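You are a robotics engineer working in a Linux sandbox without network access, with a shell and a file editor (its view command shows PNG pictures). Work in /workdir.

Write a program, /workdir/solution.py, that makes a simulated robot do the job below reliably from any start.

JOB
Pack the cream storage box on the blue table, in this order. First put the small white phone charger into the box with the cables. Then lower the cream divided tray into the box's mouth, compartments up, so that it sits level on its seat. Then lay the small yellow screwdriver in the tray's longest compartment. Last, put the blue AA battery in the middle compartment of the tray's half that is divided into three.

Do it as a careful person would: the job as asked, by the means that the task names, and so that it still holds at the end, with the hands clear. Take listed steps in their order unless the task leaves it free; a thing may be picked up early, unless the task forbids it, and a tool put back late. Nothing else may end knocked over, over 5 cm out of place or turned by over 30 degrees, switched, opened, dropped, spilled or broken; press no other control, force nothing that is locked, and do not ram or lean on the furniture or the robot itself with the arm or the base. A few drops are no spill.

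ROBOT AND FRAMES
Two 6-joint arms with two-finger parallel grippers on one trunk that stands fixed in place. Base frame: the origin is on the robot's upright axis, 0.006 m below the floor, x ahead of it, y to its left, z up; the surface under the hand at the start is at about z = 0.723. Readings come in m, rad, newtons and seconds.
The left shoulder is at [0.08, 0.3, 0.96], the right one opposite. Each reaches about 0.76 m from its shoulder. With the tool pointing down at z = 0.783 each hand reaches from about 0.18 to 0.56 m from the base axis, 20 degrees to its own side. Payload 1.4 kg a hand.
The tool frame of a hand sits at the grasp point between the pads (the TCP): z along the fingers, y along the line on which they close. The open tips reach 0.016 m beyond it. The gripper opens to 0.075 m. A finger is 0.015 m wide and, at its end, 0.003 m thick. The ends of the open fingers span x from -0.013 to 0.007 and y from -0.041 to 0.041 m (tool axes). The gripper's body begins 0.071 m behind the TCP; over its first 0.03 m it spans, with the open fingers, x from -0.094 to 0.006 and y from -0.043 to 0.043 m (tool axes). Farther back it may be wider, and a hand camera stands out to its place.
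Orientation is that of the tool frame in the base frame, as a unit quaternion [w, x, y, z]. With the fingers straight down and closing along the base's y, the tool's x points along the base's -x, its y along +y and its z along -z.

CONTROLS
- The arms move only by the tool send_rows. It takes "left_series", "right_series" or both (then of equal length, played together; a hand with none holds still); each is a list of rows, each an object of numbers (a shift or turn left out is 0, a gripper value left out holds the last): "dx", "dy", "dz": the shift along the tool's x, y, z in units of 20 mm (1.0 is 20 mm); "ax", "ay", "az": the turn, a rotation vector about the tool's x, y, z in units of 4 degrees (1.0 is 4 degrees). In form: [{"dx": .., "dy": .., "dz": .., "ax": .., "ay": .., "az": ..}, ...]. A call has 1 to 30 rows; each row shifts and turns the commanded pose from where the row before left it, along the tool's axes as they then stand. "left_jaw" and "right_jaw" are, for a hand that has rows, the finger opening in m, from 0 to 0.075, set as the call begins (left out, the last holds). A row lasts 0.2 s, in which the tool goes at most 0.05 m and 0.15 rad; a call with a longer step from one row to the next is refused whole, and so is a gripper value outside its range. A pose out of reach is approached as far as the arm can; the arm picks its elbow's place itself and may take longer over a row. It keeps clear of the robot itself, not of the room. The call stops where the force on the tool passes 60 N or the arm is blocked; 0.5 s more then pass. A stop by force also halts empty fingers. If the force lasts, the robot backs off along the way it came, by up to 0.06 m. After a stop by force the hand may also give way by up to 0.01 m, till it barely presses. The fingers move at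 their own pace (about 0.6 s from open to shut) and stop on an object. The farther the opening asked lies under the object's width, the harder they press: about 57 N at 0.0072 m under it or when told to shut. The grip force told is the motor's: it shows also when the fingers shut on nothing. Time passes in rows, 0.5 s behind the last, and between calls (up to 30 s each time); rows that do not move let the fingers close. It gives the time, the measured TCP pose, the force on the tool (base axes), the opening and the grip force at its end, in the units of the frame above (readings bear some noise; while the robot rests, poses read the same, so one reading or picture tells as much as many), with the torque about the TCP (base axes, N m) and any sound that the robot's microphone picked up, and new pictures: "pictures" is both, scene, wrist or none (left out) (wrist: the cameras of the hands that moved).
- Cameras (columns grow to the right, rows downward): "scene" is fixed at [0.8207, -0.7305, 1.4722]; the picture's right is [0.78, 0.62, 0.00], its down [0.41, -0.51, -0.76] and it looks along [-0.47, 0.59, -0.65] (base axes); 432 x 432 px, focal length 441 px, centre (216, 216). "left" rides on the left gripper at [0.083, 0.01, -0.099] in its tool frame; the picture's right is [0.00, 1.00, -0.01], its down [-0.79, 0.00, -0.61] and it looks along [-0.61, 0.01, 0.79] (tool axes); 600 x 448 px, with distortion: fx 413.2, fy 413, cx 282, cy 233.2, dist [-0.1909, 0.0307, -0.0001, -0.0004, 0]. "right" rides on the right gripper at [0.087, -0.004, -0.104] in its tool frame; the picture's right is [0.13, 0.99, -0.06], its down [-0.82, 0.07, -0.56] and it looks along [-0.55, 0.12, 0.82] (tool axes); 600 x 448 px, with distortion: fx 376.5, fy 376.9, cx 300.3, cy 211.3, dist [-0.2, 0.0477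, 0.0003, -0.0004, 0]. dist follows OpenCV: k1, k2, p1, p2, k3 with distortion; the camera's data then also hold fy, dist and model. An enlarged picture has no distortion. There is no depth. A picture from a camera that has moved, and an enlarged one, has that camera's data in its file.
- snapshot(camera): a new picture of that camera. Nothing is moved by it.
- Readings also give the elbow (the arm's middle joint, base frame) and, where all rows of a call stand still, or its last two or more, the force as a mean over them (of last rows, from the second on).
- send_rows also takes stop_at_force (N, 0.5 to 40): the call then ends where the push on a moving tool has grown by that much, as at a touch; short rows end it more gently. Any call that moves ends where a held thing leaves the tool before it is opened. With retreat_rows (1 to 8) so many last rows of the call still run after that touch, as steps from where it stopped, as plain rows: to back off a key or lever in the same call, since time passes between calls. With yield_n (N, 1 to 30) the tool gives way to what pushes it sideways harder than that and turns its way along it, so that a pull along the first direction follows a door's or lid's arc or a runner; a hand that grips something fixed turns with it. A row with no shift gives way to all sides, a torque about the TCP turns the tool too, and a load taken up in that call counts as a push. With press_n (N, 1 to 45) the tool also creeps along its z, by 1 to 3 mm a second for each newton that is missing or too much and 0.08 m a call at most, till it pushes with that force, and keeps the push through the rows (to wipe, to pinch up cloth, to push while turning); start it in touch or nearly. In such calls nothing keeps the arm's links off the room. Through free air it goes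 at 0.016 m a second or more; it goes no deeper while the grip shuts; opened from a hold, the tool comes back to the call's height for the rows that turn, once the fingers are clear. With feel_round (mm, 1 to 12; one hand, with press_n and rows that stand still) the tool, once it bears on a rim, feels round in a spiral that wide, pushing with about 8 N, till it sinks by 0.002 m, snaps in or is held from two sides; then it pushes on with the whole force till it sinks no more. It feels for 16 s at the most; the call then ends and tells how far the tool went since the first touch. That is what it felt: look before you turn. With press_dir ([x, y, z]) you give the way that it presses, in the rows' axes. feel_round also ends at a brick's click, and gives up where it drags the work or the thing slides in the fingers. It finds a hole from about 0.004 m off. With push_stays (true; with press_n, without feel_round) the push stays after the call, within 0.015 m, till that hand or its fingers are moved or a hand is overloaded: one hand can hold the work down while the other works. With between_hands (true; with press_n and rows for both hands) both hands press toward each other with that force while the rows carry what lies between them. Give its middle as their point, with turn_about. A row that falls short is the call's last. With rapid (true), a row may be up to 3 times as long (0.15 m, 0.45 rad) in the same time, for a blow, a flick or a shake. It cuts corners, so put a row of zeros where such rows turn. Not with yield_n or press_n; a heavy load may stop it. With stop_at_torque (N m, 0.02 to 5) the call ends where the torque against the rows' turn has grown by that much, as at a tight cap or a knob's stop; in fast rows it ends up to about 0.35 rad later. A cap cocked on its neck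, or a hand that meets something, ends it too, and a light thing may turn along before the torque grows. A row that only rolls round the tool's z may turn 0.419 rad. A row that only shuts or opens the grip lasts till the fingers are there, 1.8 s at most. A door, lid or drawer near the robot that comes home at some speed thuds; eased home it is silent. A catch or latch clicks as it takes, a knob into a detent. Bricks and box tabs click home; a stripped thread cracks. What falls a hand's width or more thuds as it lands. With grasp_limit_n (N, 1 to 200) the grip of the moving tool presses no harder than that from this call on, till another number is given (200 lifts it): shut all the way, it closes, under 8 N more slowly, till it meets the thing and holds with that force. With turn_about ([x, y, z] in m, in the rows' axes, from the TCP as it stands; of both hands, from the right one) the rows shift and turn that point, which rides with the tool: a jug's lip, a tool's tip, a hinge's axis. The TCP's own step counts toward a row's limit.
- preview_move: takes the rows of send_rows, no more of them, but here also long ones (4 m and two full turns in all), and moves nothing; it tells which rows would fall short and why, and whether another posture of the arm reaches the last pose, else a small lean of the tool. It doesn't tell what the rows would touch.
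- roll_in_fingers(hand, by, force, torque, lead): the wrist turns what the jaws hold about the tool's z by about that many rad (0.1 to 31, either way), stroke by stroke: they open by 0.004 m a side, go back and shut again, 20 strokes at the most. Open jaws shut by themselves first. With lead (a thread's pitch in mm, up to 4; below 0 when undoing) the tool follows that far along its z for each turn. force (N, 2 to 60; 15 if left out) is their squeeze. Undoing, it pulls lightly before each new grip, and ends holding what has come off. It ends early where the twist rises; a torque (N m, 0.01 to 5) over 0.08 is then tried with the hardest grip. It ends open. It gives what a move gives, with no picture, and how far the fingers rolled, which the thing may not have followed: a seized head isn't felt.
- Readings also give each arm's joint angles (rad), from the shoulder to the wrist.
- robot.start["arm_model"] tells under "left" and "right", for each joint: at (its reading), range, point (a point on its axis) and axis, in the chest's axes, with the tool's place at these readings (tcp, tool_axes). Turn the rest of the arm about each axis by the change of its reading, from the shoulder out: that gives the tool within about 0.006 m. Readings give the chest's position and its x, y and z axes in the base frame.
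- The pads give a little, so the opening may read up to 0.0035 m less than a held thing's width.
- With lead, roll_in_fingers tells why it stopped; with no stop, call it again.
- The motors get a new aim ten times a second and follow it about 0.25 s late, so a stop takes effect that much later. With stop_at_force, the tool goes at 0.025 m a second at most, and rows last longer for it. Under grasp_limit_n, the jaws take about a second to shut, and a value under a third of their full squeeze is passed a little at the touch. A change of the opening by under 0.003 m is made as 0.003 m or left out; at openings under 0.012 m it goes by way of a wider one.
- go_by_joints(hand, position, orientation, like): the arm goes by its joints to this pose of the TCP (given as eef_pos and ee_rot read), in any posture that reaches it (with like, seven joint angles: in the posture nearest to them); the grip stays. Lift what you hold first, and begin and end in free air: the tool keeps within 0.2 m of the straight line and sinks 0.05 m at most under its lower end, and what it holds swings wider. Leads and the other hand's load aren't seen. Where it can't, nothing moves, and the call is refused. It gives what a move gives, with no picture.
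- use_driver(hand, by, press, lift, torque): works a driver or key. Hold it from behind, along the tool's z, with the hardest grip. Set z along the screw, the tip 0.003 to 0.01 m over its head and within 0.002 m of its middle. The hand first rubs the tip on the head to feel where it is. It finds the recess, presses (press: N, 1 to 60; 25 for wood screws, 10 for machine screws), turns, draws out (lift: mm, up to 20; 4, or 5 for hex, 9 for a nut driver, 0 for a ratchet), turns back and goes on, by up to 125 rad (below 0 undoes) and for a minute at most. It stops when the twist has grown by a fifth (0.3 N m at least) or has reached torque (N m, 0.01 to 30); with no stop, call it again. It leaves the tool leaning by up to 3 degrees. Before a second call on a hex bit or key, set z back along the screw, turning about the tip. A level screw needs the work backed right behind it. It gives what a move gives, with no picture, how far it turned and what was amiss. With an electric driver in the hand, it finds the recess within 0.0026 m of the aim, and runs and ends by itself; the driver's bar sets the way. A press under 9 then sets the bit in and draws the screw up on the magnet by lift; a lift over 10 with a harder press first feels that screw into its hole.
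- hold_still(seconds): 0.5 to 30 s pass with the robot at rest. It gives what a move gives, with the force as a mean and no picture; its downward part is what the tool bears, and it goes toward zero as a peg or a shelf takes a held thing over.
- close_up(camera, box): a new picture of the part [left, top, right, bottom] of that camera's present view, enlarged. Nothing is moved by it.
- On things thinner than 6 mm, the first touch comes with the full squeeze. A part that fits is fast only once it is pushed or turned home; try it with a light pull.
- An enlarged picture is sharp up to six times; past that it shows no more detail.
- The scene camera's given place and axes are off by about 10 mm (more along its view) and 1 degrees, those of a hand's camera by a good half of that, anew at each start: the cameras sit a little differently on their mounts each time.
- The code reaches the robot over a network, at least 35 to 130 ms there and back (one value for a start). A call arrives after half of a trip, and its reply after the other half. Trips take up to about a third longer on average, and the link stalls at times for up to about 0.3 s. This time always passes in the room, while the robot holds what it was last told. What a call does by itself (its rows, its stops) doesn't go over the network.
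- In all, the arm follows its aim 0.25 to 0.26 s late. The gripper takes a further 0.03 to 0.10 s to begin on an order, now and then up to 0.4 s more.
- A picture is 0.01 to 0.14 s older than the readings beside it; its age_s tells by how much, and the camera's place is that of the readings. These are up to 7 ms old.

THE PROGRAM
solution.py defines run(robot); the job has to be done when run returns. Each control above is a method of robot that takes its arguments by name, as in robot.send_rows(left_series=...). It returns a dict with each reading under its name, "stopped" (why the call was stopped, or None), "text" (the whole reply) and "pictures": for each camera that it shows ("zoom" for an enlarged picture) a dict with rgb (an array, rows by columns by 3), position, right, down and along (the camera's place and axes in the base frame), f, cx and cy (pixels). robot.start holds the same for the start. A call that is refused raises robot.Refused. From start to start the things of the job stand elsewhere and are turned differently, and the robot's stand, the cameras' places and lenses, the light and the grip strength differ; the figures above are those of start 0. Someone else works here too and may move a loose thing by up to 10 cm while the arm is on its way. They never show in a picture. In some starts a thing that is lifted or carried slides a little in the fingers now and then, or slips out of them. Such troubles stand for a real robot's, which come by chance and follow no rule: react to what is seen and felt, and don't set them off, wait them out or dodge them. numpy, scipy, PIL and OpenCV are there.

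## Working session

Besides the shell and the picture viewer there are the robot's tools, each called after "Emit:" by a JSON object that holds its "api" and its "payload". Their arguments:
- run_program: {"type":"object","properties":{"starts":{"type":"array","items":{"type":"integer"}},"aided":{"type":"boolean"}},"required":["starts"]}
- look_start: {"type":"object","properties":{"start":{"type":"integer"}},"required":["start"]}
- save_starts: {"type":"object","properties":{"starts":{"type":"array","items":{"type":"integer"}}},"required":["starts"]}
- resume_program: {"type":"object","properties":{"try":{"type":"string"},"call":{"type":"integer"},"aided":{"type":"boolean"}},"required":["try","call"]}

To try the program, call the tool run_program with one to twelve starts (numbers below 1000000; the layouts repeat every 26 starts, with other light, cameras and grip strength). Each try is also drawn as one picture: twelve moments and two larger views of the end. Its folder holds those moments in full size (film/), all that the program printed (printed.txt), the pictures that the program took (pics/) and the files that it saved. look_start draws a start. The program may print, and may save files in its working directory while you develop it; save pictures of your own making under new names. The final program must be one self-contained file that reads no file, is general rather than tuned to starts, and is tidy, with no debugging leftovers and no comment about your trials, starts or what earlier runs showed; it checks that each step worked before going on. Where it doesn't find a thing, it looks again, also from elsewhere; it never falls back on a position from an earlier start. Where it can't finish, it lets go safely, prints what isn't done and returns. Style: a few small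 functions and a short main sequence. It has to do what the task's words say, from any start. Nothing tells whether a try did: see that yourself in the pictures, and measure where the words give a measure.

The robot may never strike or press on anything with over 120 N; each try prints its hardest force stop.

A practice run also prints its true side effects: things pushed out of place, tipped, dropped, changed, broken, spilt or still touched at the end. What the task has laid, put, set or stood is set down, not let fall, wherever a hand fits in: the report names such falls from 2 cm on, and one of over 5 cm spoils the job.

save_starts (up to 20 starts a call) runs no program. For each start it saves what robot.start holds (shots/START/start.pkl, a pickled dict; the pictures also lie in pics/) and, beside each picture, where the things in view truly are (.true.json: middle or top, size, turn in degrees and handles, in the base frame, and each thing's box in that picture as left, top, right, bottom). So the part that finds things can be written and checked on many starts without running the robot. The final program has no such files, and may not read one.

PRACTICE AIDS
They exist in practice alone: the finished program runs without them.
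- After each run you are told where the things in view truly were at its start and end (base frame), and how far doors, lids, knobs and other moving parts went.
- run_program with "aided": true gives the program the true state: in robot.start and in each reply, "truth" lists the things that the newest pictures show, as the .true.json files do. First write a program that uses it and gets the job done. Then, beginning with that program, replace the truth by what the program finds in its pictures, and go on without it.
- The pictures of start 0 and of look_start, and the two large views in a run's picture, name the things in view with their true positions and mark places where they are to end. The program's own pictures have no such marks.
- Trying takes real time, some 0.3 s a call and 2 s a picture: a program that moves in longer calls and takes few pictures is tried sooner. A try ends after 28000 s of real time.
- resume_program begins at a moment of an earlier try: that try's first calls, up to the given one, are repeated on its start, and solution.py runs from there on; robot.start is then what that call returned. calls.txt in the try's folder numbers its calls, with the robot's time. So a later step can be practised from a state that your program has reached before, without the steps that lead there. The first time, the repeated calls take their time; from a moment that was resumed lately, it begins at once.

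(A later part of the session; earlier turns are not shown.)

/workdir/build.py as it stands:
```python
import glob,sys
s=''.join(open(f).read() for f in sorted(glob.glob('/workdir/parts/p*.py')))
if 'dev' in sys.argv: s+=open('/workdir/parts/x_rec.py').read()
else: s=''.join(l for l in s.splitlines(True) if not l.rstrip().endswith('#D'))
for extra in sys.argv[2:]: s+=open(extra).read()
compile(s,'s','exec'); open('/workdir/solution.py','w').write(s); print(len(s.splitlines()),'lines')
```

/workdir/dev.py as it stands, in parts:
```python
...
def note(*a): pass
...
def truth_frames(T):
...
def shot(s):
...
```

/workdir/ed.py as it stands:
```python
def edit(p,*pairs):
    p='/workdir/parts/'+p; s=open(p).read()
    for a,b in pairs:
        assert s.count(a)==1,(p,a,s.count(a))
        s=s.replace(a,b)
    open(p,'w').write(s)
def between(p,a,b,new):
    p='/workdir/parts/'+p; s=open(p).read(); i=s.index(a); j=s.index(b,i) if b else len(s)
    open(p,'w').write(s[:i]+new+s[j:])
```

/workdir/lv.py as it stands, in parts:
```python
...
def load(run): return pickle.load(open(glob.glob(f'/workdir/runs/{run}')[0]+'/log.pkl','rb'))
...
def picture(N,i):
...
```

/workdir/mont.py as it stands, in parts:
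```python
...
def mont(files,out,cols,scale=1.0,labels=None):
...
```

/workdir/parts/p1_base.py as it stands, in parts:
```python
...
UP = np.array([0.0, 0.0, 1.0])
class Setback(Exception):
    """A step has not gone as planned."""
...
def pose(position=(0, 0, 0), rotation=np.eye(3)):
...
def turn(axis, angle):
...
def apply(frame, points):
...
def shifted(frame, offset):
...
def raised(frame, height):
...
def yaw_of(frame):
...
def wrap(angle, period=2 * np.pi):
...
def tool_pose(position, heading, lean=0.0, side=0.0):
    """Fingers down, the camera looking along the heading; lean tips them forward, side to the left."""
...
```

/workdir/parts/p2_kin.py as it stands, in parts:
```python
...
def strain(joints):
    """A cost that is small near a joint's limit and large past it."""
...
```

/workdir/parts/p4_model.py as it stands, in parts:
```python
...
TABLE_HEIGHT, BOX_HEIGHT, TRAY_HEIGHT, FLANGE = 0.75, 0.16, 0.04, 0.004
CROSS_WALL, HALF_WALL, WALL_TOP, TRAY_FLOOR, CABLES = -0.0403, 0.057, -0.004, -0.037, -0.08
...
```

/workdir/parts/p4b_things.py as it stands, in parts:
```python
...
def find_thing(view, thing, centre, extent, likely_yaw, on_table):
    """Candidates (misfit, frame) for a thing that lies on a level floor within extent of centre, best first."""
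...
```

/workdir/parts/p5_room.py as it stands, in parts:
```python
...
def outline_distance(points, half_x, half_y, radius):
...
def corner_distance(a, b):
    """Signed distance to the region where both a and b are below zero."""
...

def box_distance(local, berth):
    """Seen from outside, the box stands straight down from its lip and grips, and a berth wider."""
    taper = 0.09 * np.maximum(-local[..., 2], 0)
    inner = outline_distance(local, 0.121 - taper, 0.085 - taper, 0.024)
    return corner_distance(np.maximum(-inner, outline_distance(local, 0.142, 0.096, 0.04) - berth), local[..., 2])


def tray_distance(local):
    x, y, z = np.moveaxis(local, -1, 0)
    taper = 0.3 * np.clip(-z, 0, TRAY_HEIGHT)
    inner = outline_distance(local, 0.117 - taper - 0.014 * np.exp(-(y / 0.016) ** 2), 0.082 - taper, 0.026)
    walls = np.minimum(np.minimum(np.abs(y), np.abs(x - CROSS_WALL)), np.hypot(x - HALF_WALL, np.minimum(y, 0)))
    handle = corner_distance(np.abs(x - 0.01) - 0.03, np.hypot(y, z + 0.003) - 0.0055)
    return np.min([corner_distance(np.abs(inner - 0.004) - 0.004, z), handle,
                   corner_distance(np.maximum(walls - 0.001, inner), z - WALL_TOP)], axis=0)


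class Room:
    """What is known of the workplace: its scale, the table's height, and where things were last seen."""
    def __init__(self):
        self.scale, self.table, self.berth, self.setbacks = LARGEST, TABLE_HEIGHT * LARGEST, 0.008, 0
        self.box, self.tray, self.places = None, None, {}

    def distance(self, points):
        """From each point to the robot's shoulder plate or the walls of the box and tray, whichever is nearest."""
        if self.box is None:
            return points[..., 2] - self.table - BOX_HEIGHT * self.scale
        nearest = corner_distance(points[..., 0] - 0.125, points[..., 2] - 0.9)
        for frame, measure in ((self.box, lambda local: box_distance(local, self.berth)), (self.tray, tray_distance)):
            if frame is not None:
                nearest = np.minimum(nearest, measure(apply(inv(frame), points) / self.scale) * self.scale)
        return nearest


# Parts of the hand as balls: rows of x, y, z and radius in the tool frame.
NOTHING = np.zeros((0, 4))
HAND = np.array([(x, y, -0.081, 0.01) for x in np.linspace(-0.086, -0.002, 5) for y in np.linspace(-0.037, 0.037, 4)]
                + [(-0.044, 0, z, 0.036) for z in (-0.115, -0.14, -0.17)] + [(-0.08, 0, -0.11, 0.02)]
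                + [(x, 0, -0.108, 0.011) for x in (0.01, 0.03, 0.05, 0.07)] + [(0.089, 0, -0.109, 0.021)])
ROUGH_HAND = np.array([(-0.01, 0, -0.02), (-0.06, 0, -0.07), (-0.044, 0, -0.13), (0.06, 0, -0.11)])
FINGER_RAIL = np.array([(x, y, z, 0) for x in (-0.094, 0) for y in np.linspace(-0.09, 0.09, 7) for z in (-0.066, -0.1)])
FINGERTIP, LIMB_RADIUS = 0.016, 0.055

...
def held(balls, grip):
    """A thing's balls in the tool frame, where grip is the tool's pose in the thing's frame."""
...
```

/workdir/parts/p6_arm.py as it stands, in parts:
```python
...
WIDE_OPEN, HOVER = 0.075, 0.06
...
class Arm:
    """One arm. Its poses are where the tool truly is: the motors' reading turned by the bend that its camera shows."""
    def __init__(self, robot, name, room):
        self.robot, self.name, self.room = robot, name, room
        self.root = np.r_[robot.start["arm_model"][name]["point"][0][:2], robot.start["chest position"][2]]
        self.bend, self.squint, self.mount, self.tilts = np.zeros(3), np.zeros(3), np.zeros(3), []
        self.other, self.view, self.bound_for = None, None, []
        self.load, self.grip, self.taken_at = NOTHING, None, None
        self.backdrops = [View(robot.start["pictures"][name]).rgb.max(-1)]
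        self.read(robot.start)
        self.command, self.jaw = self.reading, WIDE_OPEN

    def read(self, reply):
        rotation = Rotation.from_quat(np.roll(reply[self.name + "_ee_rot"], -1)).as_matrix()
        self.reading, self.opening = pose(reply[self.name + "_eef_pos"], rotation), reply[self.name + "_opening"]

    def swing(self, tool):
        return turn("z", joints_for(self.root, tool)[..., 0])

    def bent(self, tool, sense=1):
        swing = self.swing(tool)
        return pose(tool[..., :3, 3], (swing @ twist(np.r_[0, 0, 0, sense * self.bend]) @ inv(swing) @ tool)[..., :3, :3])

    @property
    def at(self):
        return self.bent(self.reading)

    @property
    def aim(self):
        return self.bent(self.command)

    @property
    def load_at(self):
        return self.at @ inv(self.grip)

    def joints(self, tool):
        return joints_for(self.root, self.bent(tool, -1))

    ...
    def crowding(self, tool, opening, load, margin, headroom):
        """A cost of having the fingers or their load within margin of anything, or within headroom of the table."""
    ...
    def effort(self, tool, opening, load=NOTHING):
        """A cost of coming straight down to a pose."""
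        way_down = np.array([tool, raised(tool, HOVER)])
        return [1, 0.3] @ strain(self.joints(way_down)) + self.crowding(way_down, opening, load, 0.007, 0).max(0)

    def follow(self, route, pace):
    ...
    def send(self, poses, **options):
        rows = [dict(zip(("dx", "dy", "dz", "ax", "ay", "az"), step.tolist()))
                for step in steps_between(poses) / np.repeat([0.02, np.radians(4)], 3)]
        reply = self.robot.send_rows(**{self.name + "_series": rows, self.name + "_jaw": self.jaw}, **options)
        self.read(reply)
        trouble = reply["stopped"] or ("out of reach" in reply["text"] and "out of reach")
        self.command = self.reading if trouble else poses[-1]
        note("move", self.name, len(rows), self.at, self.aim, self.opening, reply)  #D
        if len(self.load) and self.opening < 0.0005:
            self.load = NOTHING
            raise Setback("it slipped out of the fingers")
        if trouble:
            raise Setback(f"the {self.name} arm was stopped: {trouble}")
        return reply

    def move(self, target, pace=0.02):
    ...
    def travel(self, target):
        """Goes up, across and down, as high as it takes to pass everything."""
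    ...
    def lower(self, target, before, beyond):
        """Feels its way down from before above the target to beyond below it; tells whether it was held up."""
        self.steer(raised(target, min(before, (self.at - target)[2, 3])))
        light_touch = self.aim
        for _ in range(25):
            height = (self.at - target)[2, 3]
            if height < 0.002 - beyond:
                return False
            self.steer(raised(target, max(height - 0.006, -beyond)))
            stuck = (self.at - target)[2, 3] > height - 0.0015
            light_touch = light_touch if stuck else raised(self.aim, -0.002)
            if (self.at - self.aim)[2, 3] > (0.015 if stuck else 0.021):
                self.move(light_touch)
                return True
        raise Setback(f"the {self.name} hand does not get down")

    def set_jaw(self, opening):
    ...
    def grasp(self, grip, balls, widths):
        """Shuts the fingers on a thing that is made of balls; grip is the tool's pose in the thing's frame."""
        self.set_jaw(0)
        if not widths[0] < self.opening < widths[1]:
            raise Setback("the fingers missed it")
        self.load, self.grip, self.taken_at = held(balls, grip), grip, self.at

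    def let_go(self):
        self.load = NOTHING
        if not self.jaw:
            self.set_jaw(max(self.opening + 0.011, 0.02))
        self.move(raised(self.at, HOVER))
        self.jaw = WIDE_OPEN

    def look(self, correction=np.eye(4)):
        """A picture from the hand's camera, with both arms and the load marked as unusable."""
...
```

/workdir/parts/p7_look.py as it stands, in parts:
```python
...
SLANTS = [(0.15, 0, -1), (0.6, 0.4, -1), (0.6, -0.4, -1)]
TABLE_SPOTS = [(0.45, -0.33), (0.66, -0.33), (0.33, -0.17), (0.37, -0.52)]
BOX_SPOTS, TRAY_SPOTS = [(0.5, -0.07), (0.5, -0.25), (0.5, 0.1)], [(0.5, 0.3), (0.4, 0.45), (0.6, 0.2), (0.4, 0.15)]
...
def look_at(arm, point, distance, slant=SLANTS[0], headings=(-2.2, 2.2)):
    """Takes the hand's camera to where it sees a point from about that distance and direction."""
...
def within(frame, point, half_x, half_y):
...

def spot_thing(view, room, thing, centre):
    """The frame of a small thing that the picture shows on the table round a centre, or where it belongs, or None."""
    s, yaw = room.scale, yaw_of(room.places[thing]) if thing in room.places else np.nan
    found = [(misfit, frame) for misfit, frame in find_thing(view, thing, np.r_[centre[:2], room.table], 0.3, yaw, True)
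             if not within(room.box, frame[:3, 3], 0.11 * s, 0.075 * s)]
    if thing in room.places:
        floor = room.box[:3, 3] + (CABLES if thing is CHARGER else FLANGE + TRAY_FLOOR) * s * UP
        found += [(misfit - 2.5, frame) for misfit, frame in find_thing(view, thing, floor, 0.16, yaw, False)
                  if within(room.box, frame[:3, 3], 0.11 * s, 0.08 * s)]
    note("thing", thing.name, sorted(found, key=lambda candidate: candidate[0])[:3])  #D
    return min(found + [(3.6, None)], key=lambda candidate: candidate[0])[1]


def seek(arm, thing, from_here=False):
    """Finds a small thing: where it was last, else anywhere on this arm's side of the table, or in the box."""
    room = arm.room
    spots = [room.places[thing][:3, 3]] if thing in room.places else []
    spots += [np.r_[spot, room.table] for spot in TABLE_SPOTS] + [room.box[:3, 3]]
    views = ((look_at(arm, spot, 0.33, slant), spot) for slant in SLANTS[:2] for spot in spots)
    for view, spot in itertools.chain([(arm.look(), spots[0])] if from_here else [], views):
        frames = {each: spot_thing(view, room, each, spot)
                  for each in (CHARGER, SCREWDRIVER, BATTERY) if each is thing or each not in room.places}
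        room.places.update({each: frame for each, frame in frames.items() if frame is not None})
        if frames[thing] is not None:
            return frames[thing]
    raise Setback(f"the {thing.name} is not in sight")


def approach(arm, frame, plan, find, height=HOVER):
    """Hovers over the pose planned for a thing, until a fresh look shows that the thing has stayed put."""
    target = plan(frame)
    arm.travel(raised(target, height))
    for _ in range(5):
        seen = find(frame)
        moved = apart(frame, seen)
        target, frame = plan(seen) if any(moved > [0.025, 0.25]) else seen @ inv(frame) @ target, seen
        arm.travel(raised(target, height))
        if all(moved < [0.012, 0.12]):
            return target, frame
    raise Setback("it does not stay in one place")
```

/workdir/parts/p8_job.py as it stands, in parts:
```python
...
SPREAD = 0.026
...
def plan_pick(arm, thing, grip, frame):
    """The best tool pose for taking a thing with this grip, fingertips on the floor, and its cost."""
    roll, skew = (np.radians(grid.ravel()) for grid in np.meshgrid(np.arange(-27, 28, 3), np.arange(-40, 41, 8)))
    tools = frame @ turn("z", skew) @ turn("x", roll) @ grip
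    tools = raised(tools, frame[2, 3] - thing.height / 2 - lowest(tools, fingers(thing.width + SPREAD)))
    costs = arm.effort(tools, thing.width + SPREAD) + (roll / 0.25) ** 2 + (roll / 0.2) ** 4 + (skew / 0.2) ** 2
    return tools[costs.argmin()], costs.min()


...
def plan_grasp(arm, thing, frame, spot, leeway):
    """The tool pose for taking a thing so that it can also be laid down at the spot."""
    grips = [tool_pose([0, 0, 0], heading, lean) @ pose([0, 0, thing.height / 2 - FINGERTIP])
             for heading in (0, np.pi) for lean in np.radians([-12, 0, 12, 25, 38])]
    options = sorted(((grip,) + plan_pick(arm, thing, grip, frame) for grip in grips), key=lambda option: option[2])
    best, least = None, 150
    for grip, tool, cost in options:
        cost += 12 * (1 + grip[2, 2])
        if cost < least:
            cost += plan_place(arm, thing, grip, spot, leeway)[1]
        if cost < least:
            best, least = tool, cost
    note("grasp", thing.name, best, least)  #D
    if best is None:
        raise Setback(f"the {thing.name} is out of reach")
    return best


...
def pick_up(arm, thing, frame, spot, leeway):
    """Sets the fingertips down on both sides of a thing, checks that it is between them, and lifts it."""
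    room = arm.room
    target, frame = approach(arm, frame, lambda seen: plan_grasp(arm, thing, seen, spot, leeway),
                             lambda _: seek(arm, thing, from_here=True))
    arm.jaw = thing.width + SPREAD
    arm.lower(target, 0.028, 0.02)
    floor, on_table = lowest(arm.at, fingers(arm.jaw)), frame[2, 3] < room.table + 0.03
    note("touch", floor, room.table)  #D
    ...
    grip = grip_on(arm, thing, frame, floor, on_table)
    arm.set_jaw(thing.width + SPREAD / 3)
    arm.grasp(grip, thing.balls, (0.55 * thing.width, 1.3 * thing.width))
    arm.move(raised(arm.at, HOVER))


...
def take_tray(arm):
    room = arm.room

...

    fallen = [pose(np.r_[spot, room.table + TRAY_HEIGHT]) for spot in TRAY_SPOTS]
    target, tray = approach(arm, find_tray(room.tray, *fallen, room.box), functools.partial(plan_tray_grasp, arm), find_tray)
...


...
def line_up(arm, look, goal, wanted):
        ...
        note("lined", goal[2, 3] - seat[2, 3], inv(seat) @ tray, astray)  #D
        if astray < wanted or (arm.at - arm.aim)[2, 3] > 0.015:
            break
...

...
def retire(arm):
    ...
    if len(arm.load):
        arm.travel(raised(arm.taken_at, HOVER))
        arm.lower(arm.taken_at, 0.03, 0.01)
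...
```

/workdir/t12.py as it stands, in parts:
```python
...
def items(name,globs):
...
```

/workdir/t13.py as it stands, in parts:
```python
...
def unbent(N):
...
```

```bash
cd /workdir; python sm.py '014_start*' | cut -c1-420; python lv.py 014_start47 50:82 m | cut -c1-125; python - <<'EOF'
from t13 import *
N=load('014_start47')
for i,n,q,c in unbent(N):
    if 58<i<80: print(i,c.round(2),np.degrees(c-q).round(1),np.round(n[7]))
EOF
```

```text
014_start20 s0.973/0.958/true0.964 c1.3 b1.1 41Gct29c8 c1.3 s1.6 c1.4 z-11 c4.5 (12,2) **69 the charger is not between the fingers** c1.1 75Gcc150 **76 the charger is out of reach** c1.0 81Gcc150 **82 the charger is out of reach** c1.0 87Gcc150 **88 the charger is out of reach** c0.9 93Gcc150 **94 the charger is out of reach** c1.0 99Gcc150 **100 the charger is out of reach** c1.0 105Gcc150 **106 the charger is out o
014_start22 s0.970/0.971/true0.968 s0.8 b1.3 c4.8 c1.1 75Gct0c0 c1.3 z+5 c4.5 (0,4) probe-26 c-0.7 140Gt[3 0 -14 h180 t20]c1 L80:13/2 L74:6/2 L54:3/1 L48:1/0 L17:1/0 SEAT-3..-0 s1.1 215Gst0c0 s1.0 z+1 s0.6 (-3,1) <244tray q0.87/0.33> s-1.4 b1.1 275Gbt0c0 b2.1 z-3 b1.6 (-3,-1) **300 it slipped out of the fingers** b3.9 b4.2 b3.3 318Gbt15c2 b4.2 b4.2 b4.5 b1.3 339Gbc150 **340 the battery is out of reach** b1.9 345Gbc15
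014_start24 s0.944/0.946/true0.948 c1.1 b1.0 42Gct0c0 c1.2 z+1 c1.1 (-0,-1) probe-26 c0.4 107Gt[-38 -31 -13 h90 t20]c3 113Gt[-38 -24 -13 h90 t25]c3 L94:11/1 L76:4/1 L65:4/1 L52:3/0 L48:1/1 L19:1/0 SEAT0..2 s2.2 209Gst12c0 s1.8 z+1 s0.9 (-0,0) <235tray q0.72/0.55> s-1.7 b1.2 263Gbt0c0 b1.5 z+0 b2.1 (-1,-3) b0.0 | maxlag 23@92 | charger top-seat -23 tilt 11
014_start25 s1.078/1.076/true1.080 c1.0 b0.8 53Gct0c0 c1.0 z-1 c2.8 (-5,-1) probe-39 c4.3 c3.0 123Gt[61 29 -18 h-90 t35]c6 <141tray q0.86/0.31> L85:11/3 L76:1/0 L58:0/0 L47:1/0 L19:1/0 SEAT-3..-0 s0.7 203Gst12c0 s0.6 z+1 s0.9 (-2,-0) s-0.8 b1.2 262Gbt0c0 b0.9 z-2 b1.4 (-2,-3) <292tray q0.80/0.53> b0.2 | maxlag 21@244 | charger top-seat -31 tilt 11
014_start26 s0.958/0.960/true0.956 c3.6 s0.7 c3.1 b1.2 60Gct0c0 c1.0 c1.0 z+5 c1.2 (3,-1) probe6 probe-26 c-0.5 137Gt[55 24 -13 h-90 t30]c4 L85:9/2 L74:2/1 L57:2/0 L50:2/0 L23:3/1 SEAT-0..1 s0.7 211Gst0c0 s1.4 z+0 s0.8 (1,2) <240tray q0.80/0.50> s-1.2 b1.3 267Gbt0c0 b1.3 z+1 b1.9 (1,0) b-0.8 | maxlag 21@77 | charger top-seat -25 tilt 8
014_start27 s0.943/0.949/true0.944 c4.4 s1.0 b1.1 c1.0 59Gct0c0 c0.9 c0.9 z+6 c1.4 (-3,-2) <91box q0.77/0.52> probe-25 c0.1 126Gt[2 0 -13 h-0 t15]c0 L101:2/1 L74:7/2 L60:2/0 L45:1/0 L18:1/0 SEAT-0..2 s1.1 201Gst25c1 s1.7 z-4 s1.0 (4,-0) s-1.6 b1.0 259Gbt9c2 b1.5 b1.6 z+2 b1.8 (2,0) b0.1 | maxlag 21@112 | charger top-seat -23 tilt 9
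014_start30 s0.919/0.929/true0.928 c2.9 s1.2 b1.3 40Gct38c4 c1.5 z+0 (-0,-2) probe0 probe-27 c-0.3 117Gt[2 0 -12 h-0 t10]c0 <145tray q0.74/0.58> L98:12/1 L78:2/0 L62:2/0 L45:2/0 L30:7/1 L16:1/0 SEAT1..2 s1.4 192Gst0c0 s1.1 s1.0 z+2 s1.2 (2,2) <225tray q0.78/0.69> <229tray q0.80/0.71> s-0.6 b1.2 257Gbt0c0 b1.7 z-1 (1,2) **279 the fingers missed it** b1.6 287Gbt13c2 b1.3 z-0 b4.7 (2,3) <316tray q0.78/0.55> b0.5 | maxla
014_start47 s0.960/0.960/true0.964 s5.4 b2.0 c1.1 s1.1 50Gct41c20 c1.8 **66 the right arm was stopped: stopped in row 1 (right hand): the force on the tool passed its limit at 66 N (the readings are from after the stop); the commanded pose is now the measured one** c1.1 73Gct41c19 c1.9 **90 the right arm was stopped: stopped in row 1 (right hand): the force on the tool passed its limit at 73 N (the readings are from 

50 grasp charger [329 -104 744 h68 t41] 19.78
51 r 18r [330 -103 808 h68 t41] lag [0.9 1.1 3.3] 0.2 o75.0 t62  
52 r 1r [330 -103 808 h68 t41] lag [0.9 1.1 3.3] 0.2 o75.0 t63  
53 LOOK r [330 -103 808 h68 t41]  charger 1.8[332 -104 731 y-108 t0.0]
55 r 2r [331 -105 807 h72 t42] lag [1.1 1.8 2.7] 0.4 o75.0 t64  
56 r 4r [329 -106 772 h72 t41] lag [0.2 2.2 2.7] 0.4 o52.0 t66  
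57 r 1r [329 -108 766 h72 t41] lag [-0.7  1.4  2.1] 0.3 o52.0 t66  
58 r 1r [330 -108 759 h72 t41] lag [-1.1  0.6  1.6] 0.4 o52.0 t67  
59 r 1r [331 -107 754 h72 t42] lag [0.1 0.8 2.2] 0.4 o52.0 t68  
60 r 1r [331 -107 748 h72 t42] lag [1.  1.1 3. ] 0.4 o52.0 t69  
61 r 1r [329 -108 744 h72 t41] lag [-0.   0.1  4. ] 0.2 o51.9 t70  
62 r 1r [329 -108 743 h72 t41] lag [-1.6 -0.6  9.2] 0.2 o51.9 t71  
63 r 1r [328 -107 742 h72 t42] lag [-3.7 -0.9 14.7] 0.7 o51.7 t72  
64 r 1r [327 -109 739 h72 t41] lag [-7.3 -2.6 17.2] 1.3 o51.7 t72  
65 r 1r [327 -108 743 h72 t42] lag [0. 0. 0.] 0.0 o52.0 t73 stopped in row 1 (right hand): the force on the tool passed its l
66 setback the right arm was stopped: stopped in row 1 (right hand): the force on the tool passed its limit at 66 N (the read
67 r 5r [324 -110 794 h72 t41] lag [-3.4 -2.4 -8.5] 0.9 o52.0 t75  stops so far: 1, the hardest at 66 N
68 r 19r [279 -102 920 h125 t29] lag [-1.1  0.1 -5.9] 0.7 o75.0 t80  stops so far: 1, the hardest at 66 N
69 r 1r [279 -102 920 h125 t29] lag [-1.   0.1 -5.9] 0.6 o75.0 t80  stops so far: 1, the hardest at 66 N
70 LOOK r [279 -102 920 h125 t29]  charger 1.1[333 -107 731 y-110 t0.0]
72 place charger [ 0.005 -0.022  0.011 -1.556 -0.059  0.09 ] 2.816
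73 grasp charger [331 -110 744 h70 t41] 19.28
74 r 19r [331 -109 802 h70 t41] lag [ 0.3  0.6 -2. ] 0.7 o75.0 t86  stops so far: 1, the hardest at 66 N
75 r 1r [331 -109 802 h70 t41] lag [ 0.3  0.6 -2. ] 0.8 o75.0 t86  stops so far: 1, the hardest at 66 N
76 LOOK r [331 -109 802 h70 t41]  charger 1.9[332 -104 731 y-108 t0.0]
78 r 1r [330 -106 802 h72 t41] lag [-0.2  0.5 -2.6] 0.9 o75.0 t88  stops so far: 1, the hardest at 66 N
79 r 4r [330 -107 773 h72 t41] lag [ 0.1  0.6 -2. ] 0.8 o52.0 t89  stops so far: 1, the hardest at 66 N
80 r 1r [330 -106 766 h72 t41] lag [ 0.4  0.7 -2.6] 0.9 o52.0 t90  stops so far: 1, the hardest at 66 N
81 r 1r [330 -107 760 h72 t42] lag [ 0.2  0.6 -2.4] 0.6 o52.0 t91  stops so far: 1, the hardest at 66 N
59 [ 0.58  0.42  2.63 -0.58  0.25 -0.68] [-0.4  0.6  0.  -0.4  0.6 -0.3] [-1.  1.  3.]
60 [ 0.58  0.45  2.63 -0.6   0.24 -0.68] [-0.2  0.7 -0.  -0.2  0.3 -0.2] [-0.  0.  3.]
61 [ 0.58  0.48  2.63 -0.63  0.24 -0.68] [-0.1  1.2 -0.2 -0.8  0.2 -0.1] [-1.  1.  4.]
62 [ 0.58  0.51  2.63 -0.66  0.24 -0.68] [ 0.   3.  -0.5 -2.6 -0.2 -0. ] [-6. -6. 20.]
63 [ 0.59  0.55  2.62 -0.7   0.23 -0.68] [ 0.2  4.7 -1.4 -3.  -0.8  0.1] [-12. -11.  32.]
64 [ 0.59  0.58  2.61 -0.7   0.22 -0.67] [ 0.5  5.7 -2.2 -3.5 -1.6  0. ] [-16. -16.  42.]
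65 [ 0.57  0.46  2.65 -0.64  0.26 -0.67] [0. 0. 0. 0. 0. 0.] [-1. -0.  6.]
67 [ 0.57  0.16  2.61 -0.3   0.26 -0.67] [-0.2 -1.5 -0.7  1.4  0.4  0.1] [ 1.  0. -4.]
68 [ 1.1   0.23  1.94  1.06 -0.46 -1.04] [-0.1 -1.  -0.2  0.5 -0.1 -0.8] [ 0. -4.  0.]
69 [ 1.1   0.23  1.94  1.06 -0.46 -1.04] [-0.1 -0.9 -0.3  0.6 -0.2 -0.7] [-0. -3.  0.]
74 [ 0.59  0.16  2.6  -0.29  0.21 -0.65] [-0.5 -0.6  0.1  0.3  0.9  0. ] [-0.  1.  3.]
75 [ 0.59  0.16  2.6  -0.29  0.21 -0.65] [-0.6 -0.6  0.1  0.3  1.1 -0.1] [-1.  1.  3.]
78 [ 0.59  0.16  2.6  -0.29  0.23 -0.67] [-0.7 -0.6 -0.1  0.8  1.3 -0.6] [1. 2. 3.]
79 [ 0.58  0.3   2.63 -0.45  0.26 -0.68] [-0.6 -0.5  0.2  0.1  1.2 -0.5] [-1.  1.  3.]
```

View /workdir/runs/014_start47/film.png

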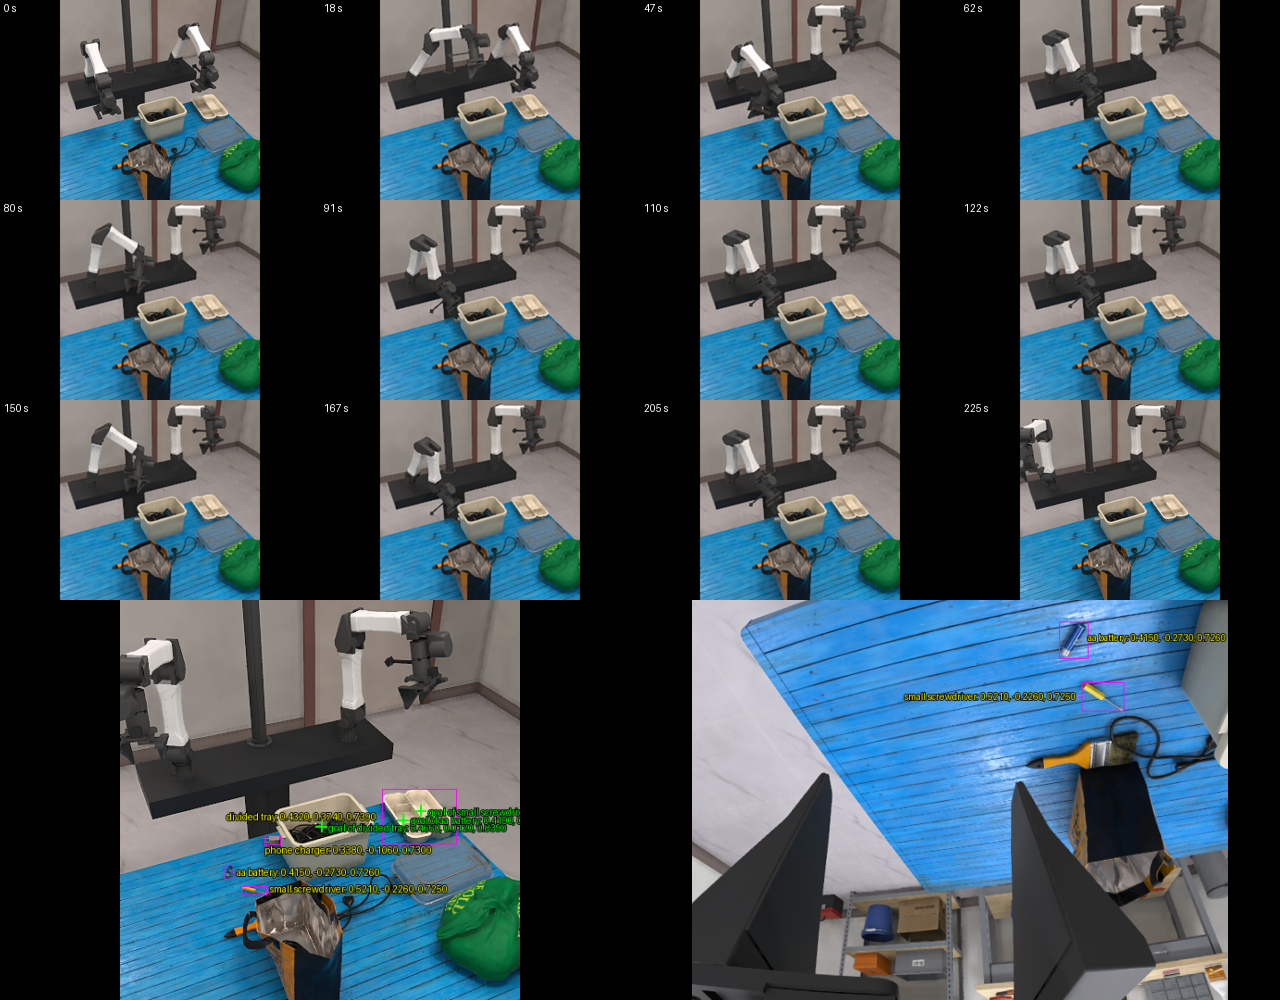

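```bash
cd /workdir && cat > t17.py <<'EOF'
from t13 import *
import os
if not os.path.exists('v/desc.npy') or len(sys.argv)>1:
    R=[]
    for k,r in enumerate(sorted(glob.glob('runs/0[01][0-9]_start*'))):
        if r<'runs/008': continue
        N=load(r[5:]); prev={}
        for i,n,q,c in unbent(N):
            p=prev.get(n[1]); prev[n[1]]=n
            if p is None or n[2]!=1: continue
            dc=(n[4]-p[4])[2,3]; da=(n[3]-p[3])[2,3]
            if -.0075<dc<-.004:
                reach=np.hypot(n[3][0,3]-.06,abs(n[3][1,3]-(.3 if n[1]=='left' else -.3)))
                R.append([int(r[5:8])*1000+int(r.split('start')[1])%1000,i,n[1]=='left',reach,da*1000,(n[3]-n[4])[2,3]*1000,n[7][2],p[7][2],n[5]*1000,np.degrees(c-q)[1],np.degrees(c-q)[2]])
    np.save('v/desc.npy',R)
R=np.load('v/desc.npy')
# free = this and the next step both make progress
nxt=np.r_[(R[1:,1]==R[:-1,1]+1)&(R[1:,4]<-3.5),False]; nx2=np.r_[nxt[1:],False]
for a,b in ((.2,.3),(.3,.36),(.36,.42),(.42,.48),(.48,.55),(.55,.8)):
    m=(R[:,3]>a)&(R[:,3]<=b); f=m&nxt&nx2&((R[:,8]>30)|(R[:,8]<18)); s=m&(R[:,4]>-1.5)&(R[:,5]>12)
    print(a,b,f.sum(),'free lag',np.percentile(R[f,5],[5,50,95,100]).round(1),'F',np.percentile(R[f,6],[5,50,95,100]).round(1),'| stuck',s.sum(),'dF',np.percentile(R[s,6]-R[s,7],[5,50,95]).round(1),'F',np.percentile(R[s,6],[5,50,95,100]).round(0))
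EOF
python t17.py
```

```text
0.2 0.3 30 free lag [1.5 2.7 4.3 4.3] F [0.6 1.9 3.2 4.1] | stuck 8 dF [3.2 4.4 9.3] F [10. 13. 20. 23.]
0.3 0.36 103 free lag [-3.3  2.7  4.8  6. ] F [-0.4  1.9  3.7  5.3] | stuck 23 dF [ 1.2  4.1 11.4] F [ 7. 11. 35. 38.]
0.36 0.42 133 free lag [2.7 4.5 6.3 7.2] F [0.6 1.6 2.9 3.4] | stuck 25 dF [0.1 2.7 5.4] F [ 4.  8. 11. 16.]
0.42 0.48 156 free lag [-5.3  5.1  7.2  8.3] F [0.  1.4 2.6 3.6] | stuck 66 dF [-0.8  1.8  4.1] F [3. 6. 8. 9.]
0.48 0.55 143 free lag [-7.3  5.3  8.5 10.2] F [-0.9  1.2  2.9  3.9] | stuck 76 dF [-1.1  1.3  4.8] F [2. 5. 7. 9.]
0.55 0.8 63 free lag [-11.   -3.2   9.6  11.7] F [-0.6  1.2  2.7  3.6] | stuck 39 dF [-1.3  1.4  4.7] F [0. 4. 6. 7.]
```

```bash
cd /workdir && python lv.py 014_start22 294:346 m | grep -v "r 1r" | cut -c1-135; python lv.py 014_start20 60:76 | cut -c1-120; python lv.py 014_start30 270:288 m | cut -c1-120;  python - <<'EOF'
from lv import *
ims=[];lab=[]
for r,a,b in (('014_start22',300,340),('014_start20',60,76),('014_start30',270,288)):
    N=load(r)
    for i in range(a,b):
        if N[i][0]=='look': ims.append(picture(N,i)); lab.append(r[9:]+':'+str(i))
mont(ims,'v/a.png',4,.62,lab)
EOF
```

```text
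294 between -0.003113 -0.0006253
295 r 4r [371 -423 747 h66 t0] lag [ 0.8 -2.3 11.4] 0.3 o23.2 t292  
296 r 4r [371 -423 747 h66 t0] lag [ 1.1 -2.1 11.4] 0.3 o13.4 t294  
297 r 6r [368 -422 803 h66 t1] lag [-2.9  1.2 -4.2] 1.3 o13.4 t295  
298 place battery [ 0.001 -0.001  0.     2.204 -0.003  0.014] 0.008991
299 r 30r [381 -205 938 h-25 t0] lag [0. 0. 0.] 0.0 o0.0 t302 stopped in row 27 (right hand): the held thing left the tool; the command
300 setback it slipped out of the fingers
301 r 4r [381 -205 938 h-25 t0] lag [ 0.1 -0.2  0. ] 0.1 o20.0 t303  
302 r 5r [383 -204 998 h-25 t1] lag [-0.3  0.   0.2] 0.1 o20.0 t305  
303 r 13r [345 -438 946 h-86 t22] lag [-0.4 -0.3  2.6] 1.1 o75.0 t308  
305 LOOK r [345 -438 946 h-86 t22]  battery 3.9[405 -383 738 y90 t0.0]
307 r 4r [418 -364 932 h-83 t27] lag [-4.1 -1.1  1.3] 0.8 o75.0 t311  
309 LOOK r [418 -364 932 h-83 t27]  battery 4.2[307 -333 738 y90 t0.0]
311 r 7r [602 -357 930 h-116 t33] lag [-0.9 -1.6  3.8] 0.5 o75.0 t315  
313 LOOK r [602 -357 930 h-117 t33]  battery 3.3[634 -205 738 y-114 t0.0]
315 place battery [-0.    -0.     0.     1.894 -0.001  0.002] 0.002447
316 place battery [ 0.    -0.     0.     0.382  0.002 -0.004] 0.0004615
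317 place battery [ 0.002 -0.001  0.001  3.034 -0.028  0.076] 0.2095
318 grasp battery [632 -207 751 h-106 t15] 1.988
319 r 7r [631 -206 817 h-106 t16] lag [-1.1  0.1  6.1] 0.7 o75.0 t320  
321 LOOK r [631 -206 817 h-106 t16]  battery 5.6[727 -158 738 y94 t0.0]
323 r 5r [600 -236 928 h-108 t29] lag [ 0.6  0.1 -7.3] 1.1 o75.0 t323  
325 LOOK r [600 -236 928 h-108 t29]  battery 4.2[828 -206 738 y-90 t0.0]
327 r 7r [437 -355 929 h-88 t26] lag [ 1.8  2.  -4.3] 0.5 o75.0 t327  
329 LOOK r [437 -355 929 h-88 t26]  battery 4.2[502 -502 738 y-92 t0.0]
331 r 6r [601 -357 931 h-117 t33] lag [-3.  -1.8  3.8] 0.5 o75.0 t331  
333 LOOK r [601 -357 931 h-117 t33]  battery 4.5[633 -208 738 y-114 t0.0]
335 r 13r [331 -191 936 h-54 t23] lag [ 1.9 -1.  -1.7] 0.5 o75.0 t336  
337 LOOK r [331 -191 936 h-54 t23]  battery 1.3[390 -192 738 y-22 t0.0]
339 grasp battery None 150
340 setback the battery is out of reach
341 r 3r [370 -219 940 h-62 t24] lag [-3.8  0.6  0.2] 0.7 o75.0 t339  
343 LOOK r [370 -219 940 h-62 t24]  battery 1.9[390 -191 738 y-20 t0.0]
345 grasp battery None 150

64 touch 0.7193 0.7299
66 LOOK r [458 -265 743 h8 t29]  charger 4.5[442 -206 730 y174 t0.0]
68 between 0.01165 0.001958
69 setback the charger is not between the fingers
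73 LOOK r [419 -292 938 h-72 t25]  charger 1.1[437 -214 730 y-158 t0.0]
75 grasp charger None 150

270 r 1r [498 -275 706 h-54 t0] lag [ 6.4  1.7 16.5] 0.9 o39.9 t276  
271 r 1r [498 -276 707 h-54 t0] lag [1.8 2.  7.1] 0.5 o39.9 t277  
272 touch 0.6908 0.6914
273 r 1r [498 -276 707 h-54 t0] lag [2.  1.9 7. ] 0.5 o39.9 t278  
274 LOOK r [498 -276 707 h-54 t0]  battery 
276 between 0.001058 0.001612
277 r 4r [498 -276 707 h-54 t0] lag [2.2 2.  7. ] 0.6 o22.8 t280  
278 r 4r [498 -275 707 h-54 t0] lag [2.3 2.1 7. ] 0.6 o0.0 t282  
279 setback the fingers missed it
280 r 4r [498 -275 707 h-54 t0] lag [2.3 2.1 7. ] 0.6 o20.1 t283  
281 r 6r [493 -274 758 h-54 t1] lag [-5.3  1.1 -8.5] 1.2 o20.1 t285  
282 r 6r [472 -300 892 h-73 t24] lag [-0.2  1.4 -6.7] 0.9 o74.4 t287  
283 r 1r [472 -300 892 h-73 t24] lag [-0.2  1.5 -6.9] 0.9 o74.4 t288  
284 LOOK r [472 -300 892 h-73 t24]  battery 1.6[472 -210 698 y-52 t0.0]
286 place battery [-0.002 -0.003  0.     0.917 -0.099  0.103] 1.005
287 grasp battery [473 -211 710 h-44 t13] 2.005
```

View /workdir/v/a.png

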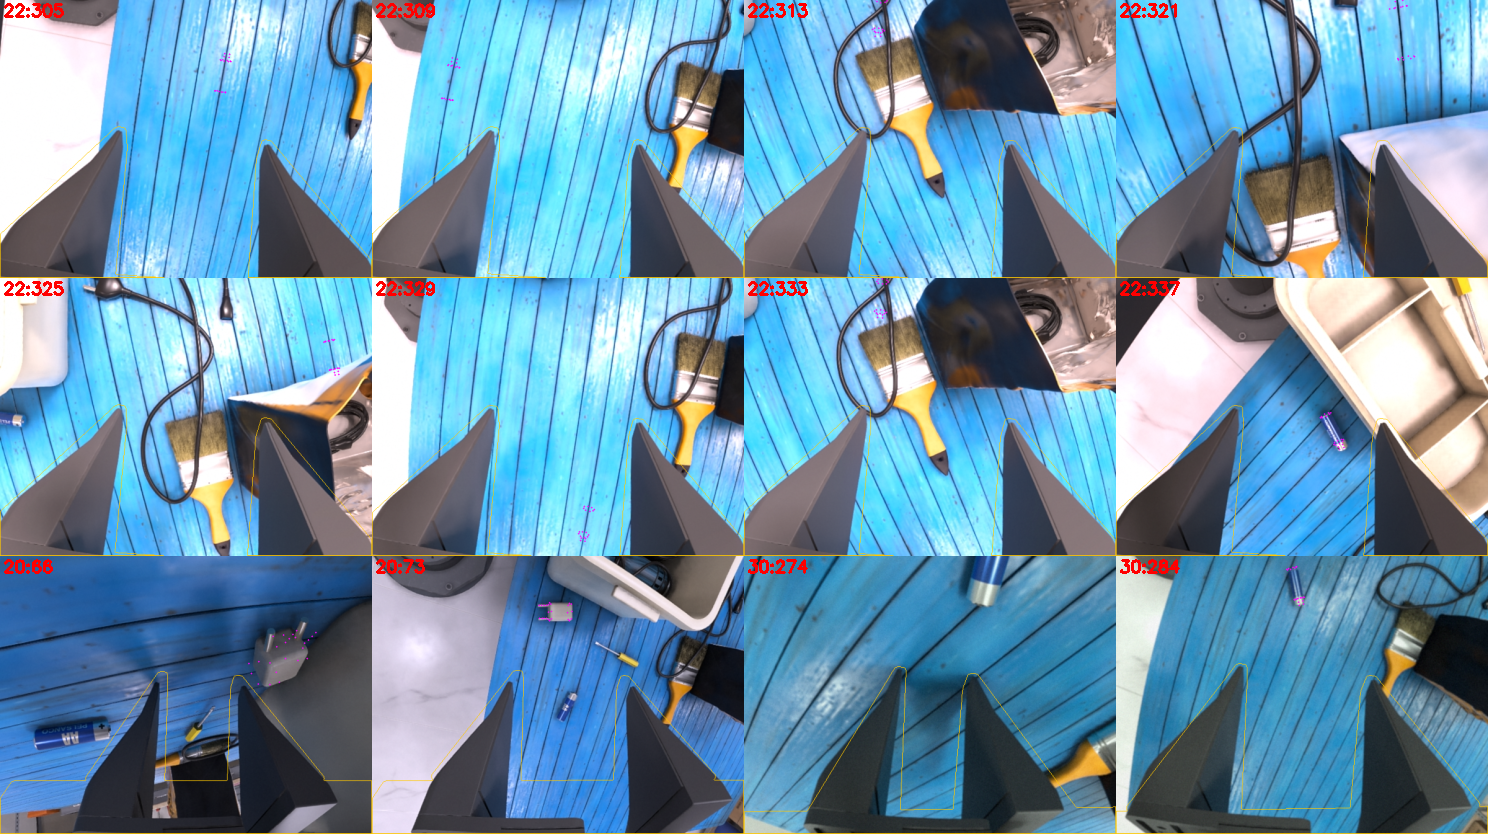

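```bash
cd /workdir && python - <<'EOF'
from ed import *
between('p5_room.py','def box_distance(','def tray_distance(','''def box_distance(local, berth):
    """The box is a tapering wall with a lip round its mouth and a grip at each end; outside it is given a berth."""
    z = local[..., 2]
    inner = outline_distance(local, 0.121, 0.085, 0.028) - 0.09 * np.minimum(z, 0)
    lip = np.minimum(inner - 0.011, outline_distance(local, 0.142, 0.04, 0.005))
    return np.minimum(corner_distance(np.maximum(-inner, inner - 0.003 - berth), z),
                      corner_distance(np.maximum(-inner, lip - berth), np.abs(z + 0.018) - 0.018))


''')
edit('p5_room.py',('''        return nearest

''','''        return nearest

    def above(self, tool, height):
        """The pose from which to come down to another: over it, and out from under the box's lip."""
        local, core = apply(inv(self.box), tool[..., :3, 3]), np.array([0.1, 0.064, 1]) * self.scale
        away = (local - np.clip(local, -core, core)) @ self.box[:3, :3].T
        gap = norm(away, axis=-1, keepdims=True) + 0.001
        sidestep = np.clip(0.12 - gap, 0, 0.03) * (tool[..., 2, 3:] < self.table + 0.045)
        return shifted(tool, height * UP + away / gap * sidestep)

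'''))
edit('p6_arm.py',
('''        """A cost of coming straight down to a pose."""
        way_down = np.array([tool, raised(tool, HOVER)])
        return [1, 0.3] @ strain(self.joints(way_down)) + self.crowding(way_down, opening, load, 0.007, 0).max(0)
''','''        """A cost of coming down to a pose."""
        heights = np.arange(HOVER, max(self.room.box[2, 3] - tool[..., 2, 3].min(), HOVER) + 0.01, 0.035)
        way = np.array([tool, raised(tool, 0.03)] + [self.room.above(tool, height) for height in heights])
        return [1, 0, 0.3] @ strain(self.joints(way[:3])) + self.crowding(way, opening, load, 0.007, 0).max(0)
'''),
('''        self.reading, self.opening = pose(reply[self.name + "_eef_pos"], rotation), reply[self.name + "_opening"]
''','''        self.reading = pose(reply[self.name + "_eef_pos"], rotation)
        self.opening, self.push = reply[self.name + "_opening"], reply[self.name + "_force"][2]
'''),
("            if (self.at - self.aim)[2, 3] > (0.015 if stuck else 0.021):","            if self.pressing > (1 if stuck else 1.4):"),
('''    def joints(self, tool):''','''    @property
    def pressing(self):
        """Over 1 where the hand is held up by more than the joints' friction can explain."""
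        return max((self.at - self.aim)[2, 3] / 0.015, self.push / 8)

    def joints(self, tool):'''),
("        self.move(raised(self.at, HOVER))","        self.move(self.room.above(self.at, HOVER))"),
("        self.load, self.grip, self.taken_at = NOTHING, None, None\n","        self.load, self.grip, self.taken_at, self.lost_at = NOTHING, None, None, []\n"),
('''            self.load = NOTHING
            raise Setback("it slipped''','''            self.load, self.lost_at = NOTHING, [self.load_at[:2, 3]]
            raise Setback("it slipped'''),
("        self.load, self.grip, self.taken_at = held(balls, grip), grip, self.at","        self.load, self.grip, self.taken_at, self.lost_at = held(balls, grip), grip, self.at, []"))
between('p7_look.py','def spot_thing(','def approach(','''def spot_thing(view, room, thing, centre, worst):
    """The frame of a small thing that the picture shows on the table round a centre, or where it belongs, or None."""
    s, last = room.scale, room.places.get(thing, np.full((4, 4), np.nan))
    on_table = find_thing(view, thing, np.r_[centre[:2], room.table], 0.3, yaw_of(last), True)
    found = [(misfit - 0.7 * within(last, frame[:3, 3], 0.03, 0.03), frame) for misfit, frame in on_table
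             if not within(room.box, frame[:3, 3], 0.11 * s, 0.075 * s)]
    if thing in room.places:
        floor = room.box[:3, 3] + (CABLES if thing is CHARGER else FLANGE + TRAY_FLOOR) * s * UP
        found += [(misfit - 3, frame) for misfit, frame in find_thing(view, thing, floor, 0.16, yaw_of(last), False)
                  if within(room.box, frame[:3, 3], 0.11 * s, 0.08 * s)]
    note("thing", thing.name, sorted(found, key=lambda candidate: candidate[0])[:3])  #D
    return min(found + [(worst, None)], key=lambda candidate: candidate[0])[1]


def seek(arm, thing, from_here=False):
    """Finds a small thing: where it was last, else anywhere on this arm's side of the table, or in the box."""
    room = arm.room
    spots = [room.places[thing][:3, 3]] if thing in room.places else []
    spots += [np.r_[spot, room.table] for spot in arm.lost_at + TABLE_SPOTS] + [room.box[:3, 3]]
    views = ((look_at(arm, spot, 0.33, slant), spot, worst) for slant, worst in zip(SLANTS, (2.9, 3.5)) for spot in spots)
    for view, spot, worst in itertools.chain([(arm.look(), spots[0], 2.9)] if from_here else [], views):
        frames = {each: spot_thing(view, room, each, spot, worst)
                  for each in (CHARGER, SCREWDRIVER, BATTERY) if each is thing or each not in room.places}
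        room.places.update({each: frame for each, frame in frames.items() if frame is not None})
        if frames[thing] is not None:
            return frames[thing]
    raise Setback(f"the {thing.name} is not in sight")


''')
s=open('parts/p7_look.py').read().replace("arm.travel(raised(target, height))","arm.travel(arm.room.above(target, height))"); open('parts/p7_look.py','w').write(s)
edit('p8_job.py',
("    roll, skew = (np.radians(grid.ravel()) for grid in np.meshgrid(np.arange(-27, 28, 3), np.arange(-40, 41, 8)))\n",
"    most_roll = np.arcsin((thing.height - 0.004) / (thing.width + 0.01))\n    roll, skew = np.mgrid[-most_roll:most_roll:15j, -0.7:0.7:11j].reshape(2, -1)\n"),
('''    room = arm.room
    target, frame = approach(arm, frame, lambda seen: plan_grasp(arm, thing, seen, spot, leeway),
                             lambda _: seek(arm, thing, from_here=True))
    arm.jaw = thing.width + SPREAD
''','''    room, arm.jaw = arm.room, thing.width + SPREAD
    target, frame = approach(arm, frame, lambda seen: plan_grasp(arm, thing, seen, spot, leeway),
                             lambda _: seek(arm, thing, from_here=True))
'''),
("    arm.set_jaw(thing.width + SPREAD / 3)\n","    arm.jaw = thing.width + 0.005\n    arm.move(raised(arm.aim, -SPREAD / 2 * abs(arm.at[2, 1])), 0.004)\n"),
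("    arm.move(raised(arm.at, HOVER))","    arm.move(room.above(arm.at, HOVER))"),
("        arm.travel(raised(arm.taken_at, HOVER))","        arm.travel(arm.room.above(arm.taken_at, HOVER))"),
("or (arm.at - arm.aim)[2, 3] > 0.015:","or arm.pressing > 1:"),
("    if best is None:\n","    if best is None:\n        arm.room.berth = max(arm.room.berth - 0.005, -0.004)\n"),
("for spot in TRAY_SPOTS]","for spot in arm.lost_at + TRAY_SPOTS]"))
EOF
cat > t18.py <<'EOF'
"""near-wall grasp planning"""
from lv import *
class R: pass
def world(s):
    st,T=shot(s); r=R(); r.start=st; room=Room(); L,Rt=Arm(r,'left',room),Arm(r,'right',room); L.other,Rt.other=Rt,L
    tray,box,sc=truth_frames(T); room.box,room.tray,room.scale,room.table=box,tray,sc,T['divided tray']['foot_top_z'][0]
    L.reading=tool_pose([.27,.42,1.08],.35,.27); return room,L,Rt,T
last={}
import dev
def nt(k,*a): last[k]=a
dev.note=nt
def show(arm,th,F):
    room=arm.room; spot=room.box@pose([0,0,CABLES if th is CHARGER else -.033]); out=''
    room.berth=.008
    for k in range(4):
        try:
            b=room.berth; t=plan_grasp(arm,th,F,spot,.03)
            return 'b%.0f c%.0f r%.0f l%.0f k%.0f'%(b*1000,last['grasp'][2],np.degrees(np.arcsin(t[2,1])),-np.degrees(np.arcsin(t[2,0])),np.degrees(wrap(yaw_of(inv(F)@t@turn('z',np.pi/2))+np.pi/2,np.pi)))
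        except Setback: pass
    return 'none'
if __name__=='__main__':
    t=time.time()
    for s,th,p,y in ((20,CHARGER,(.431,-.217),202),(22,BATTERY,(.392,-.192),-21),(21,CHARGER,(.341,-.098),-109),(12,CHARGER,(.519,-.27),-119),(12,SCREWDRIVER,(.707,-.362),63),(11,CHARGER,(.603,-.279),-36),(7,CHARGER,(.483,-.119),130)):
        room,L,Rt,T=world(s); print(s,th.name,show(Rt,th,pose([*p,room.table+th.height/2])@turn('z',np.radians(y))))
    room,L,Rt,T=world(22)
    for d in (.02,.01,0):
        print(d,[show(Rt,BATTERY,room.box@pose([0,(.096*room.scale+d)*-np.sign(room.box[1,1]),-.16*room.scale+.007])@turn('z',np.radians(y))) for y in (0,45,90,135)])
    print(time.time()-t)
EOF
python t18.py
```

```text
20 charger b8 c77 r26 l0 k-40
22 battery b8 c21 r21 l-11 k-16
21 charger b8 c18 r17 l-11 k24
12 charger b8 c6 r0 l38 k0
12 screwdriver b8 c14 r-17 l36 k-24
11 charger b8 c3 r9 l12 k8
7 charger b8 c14 r0 l-12 k0
0.02 ['b8 c28 r21 l-11 k-24', 'b8 c35 r25 l34 k-24', 'b8 c64 r25 l34 k-40', 'b8 c24 r21 l-11 k16']
0.01 ['b8 c143 r25 l-11 k-32', 'b8 c137 r-4 l-12 k40', 'b8 c123 r0 l-12 k0', 'b8 c132 r25 l-11 k8']
0 ['b-2 c118 r21 l-11 k-24', 'b3 c129 r-14 l-12 k40', 'b3 c109 r11 l-12 k16', 'b3 c114 r14 l-12 k-32']
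11.211265325546265
```

```bash
cd /workdir && sed -i 's/TABLE_HEIGHT \* LARGEST, 0.008, 0/TABLE_HEIGHT * LARGEST, 0.005, 0/' parts/p5_room.py && python build.py dev
```

```text
1199 lines
```

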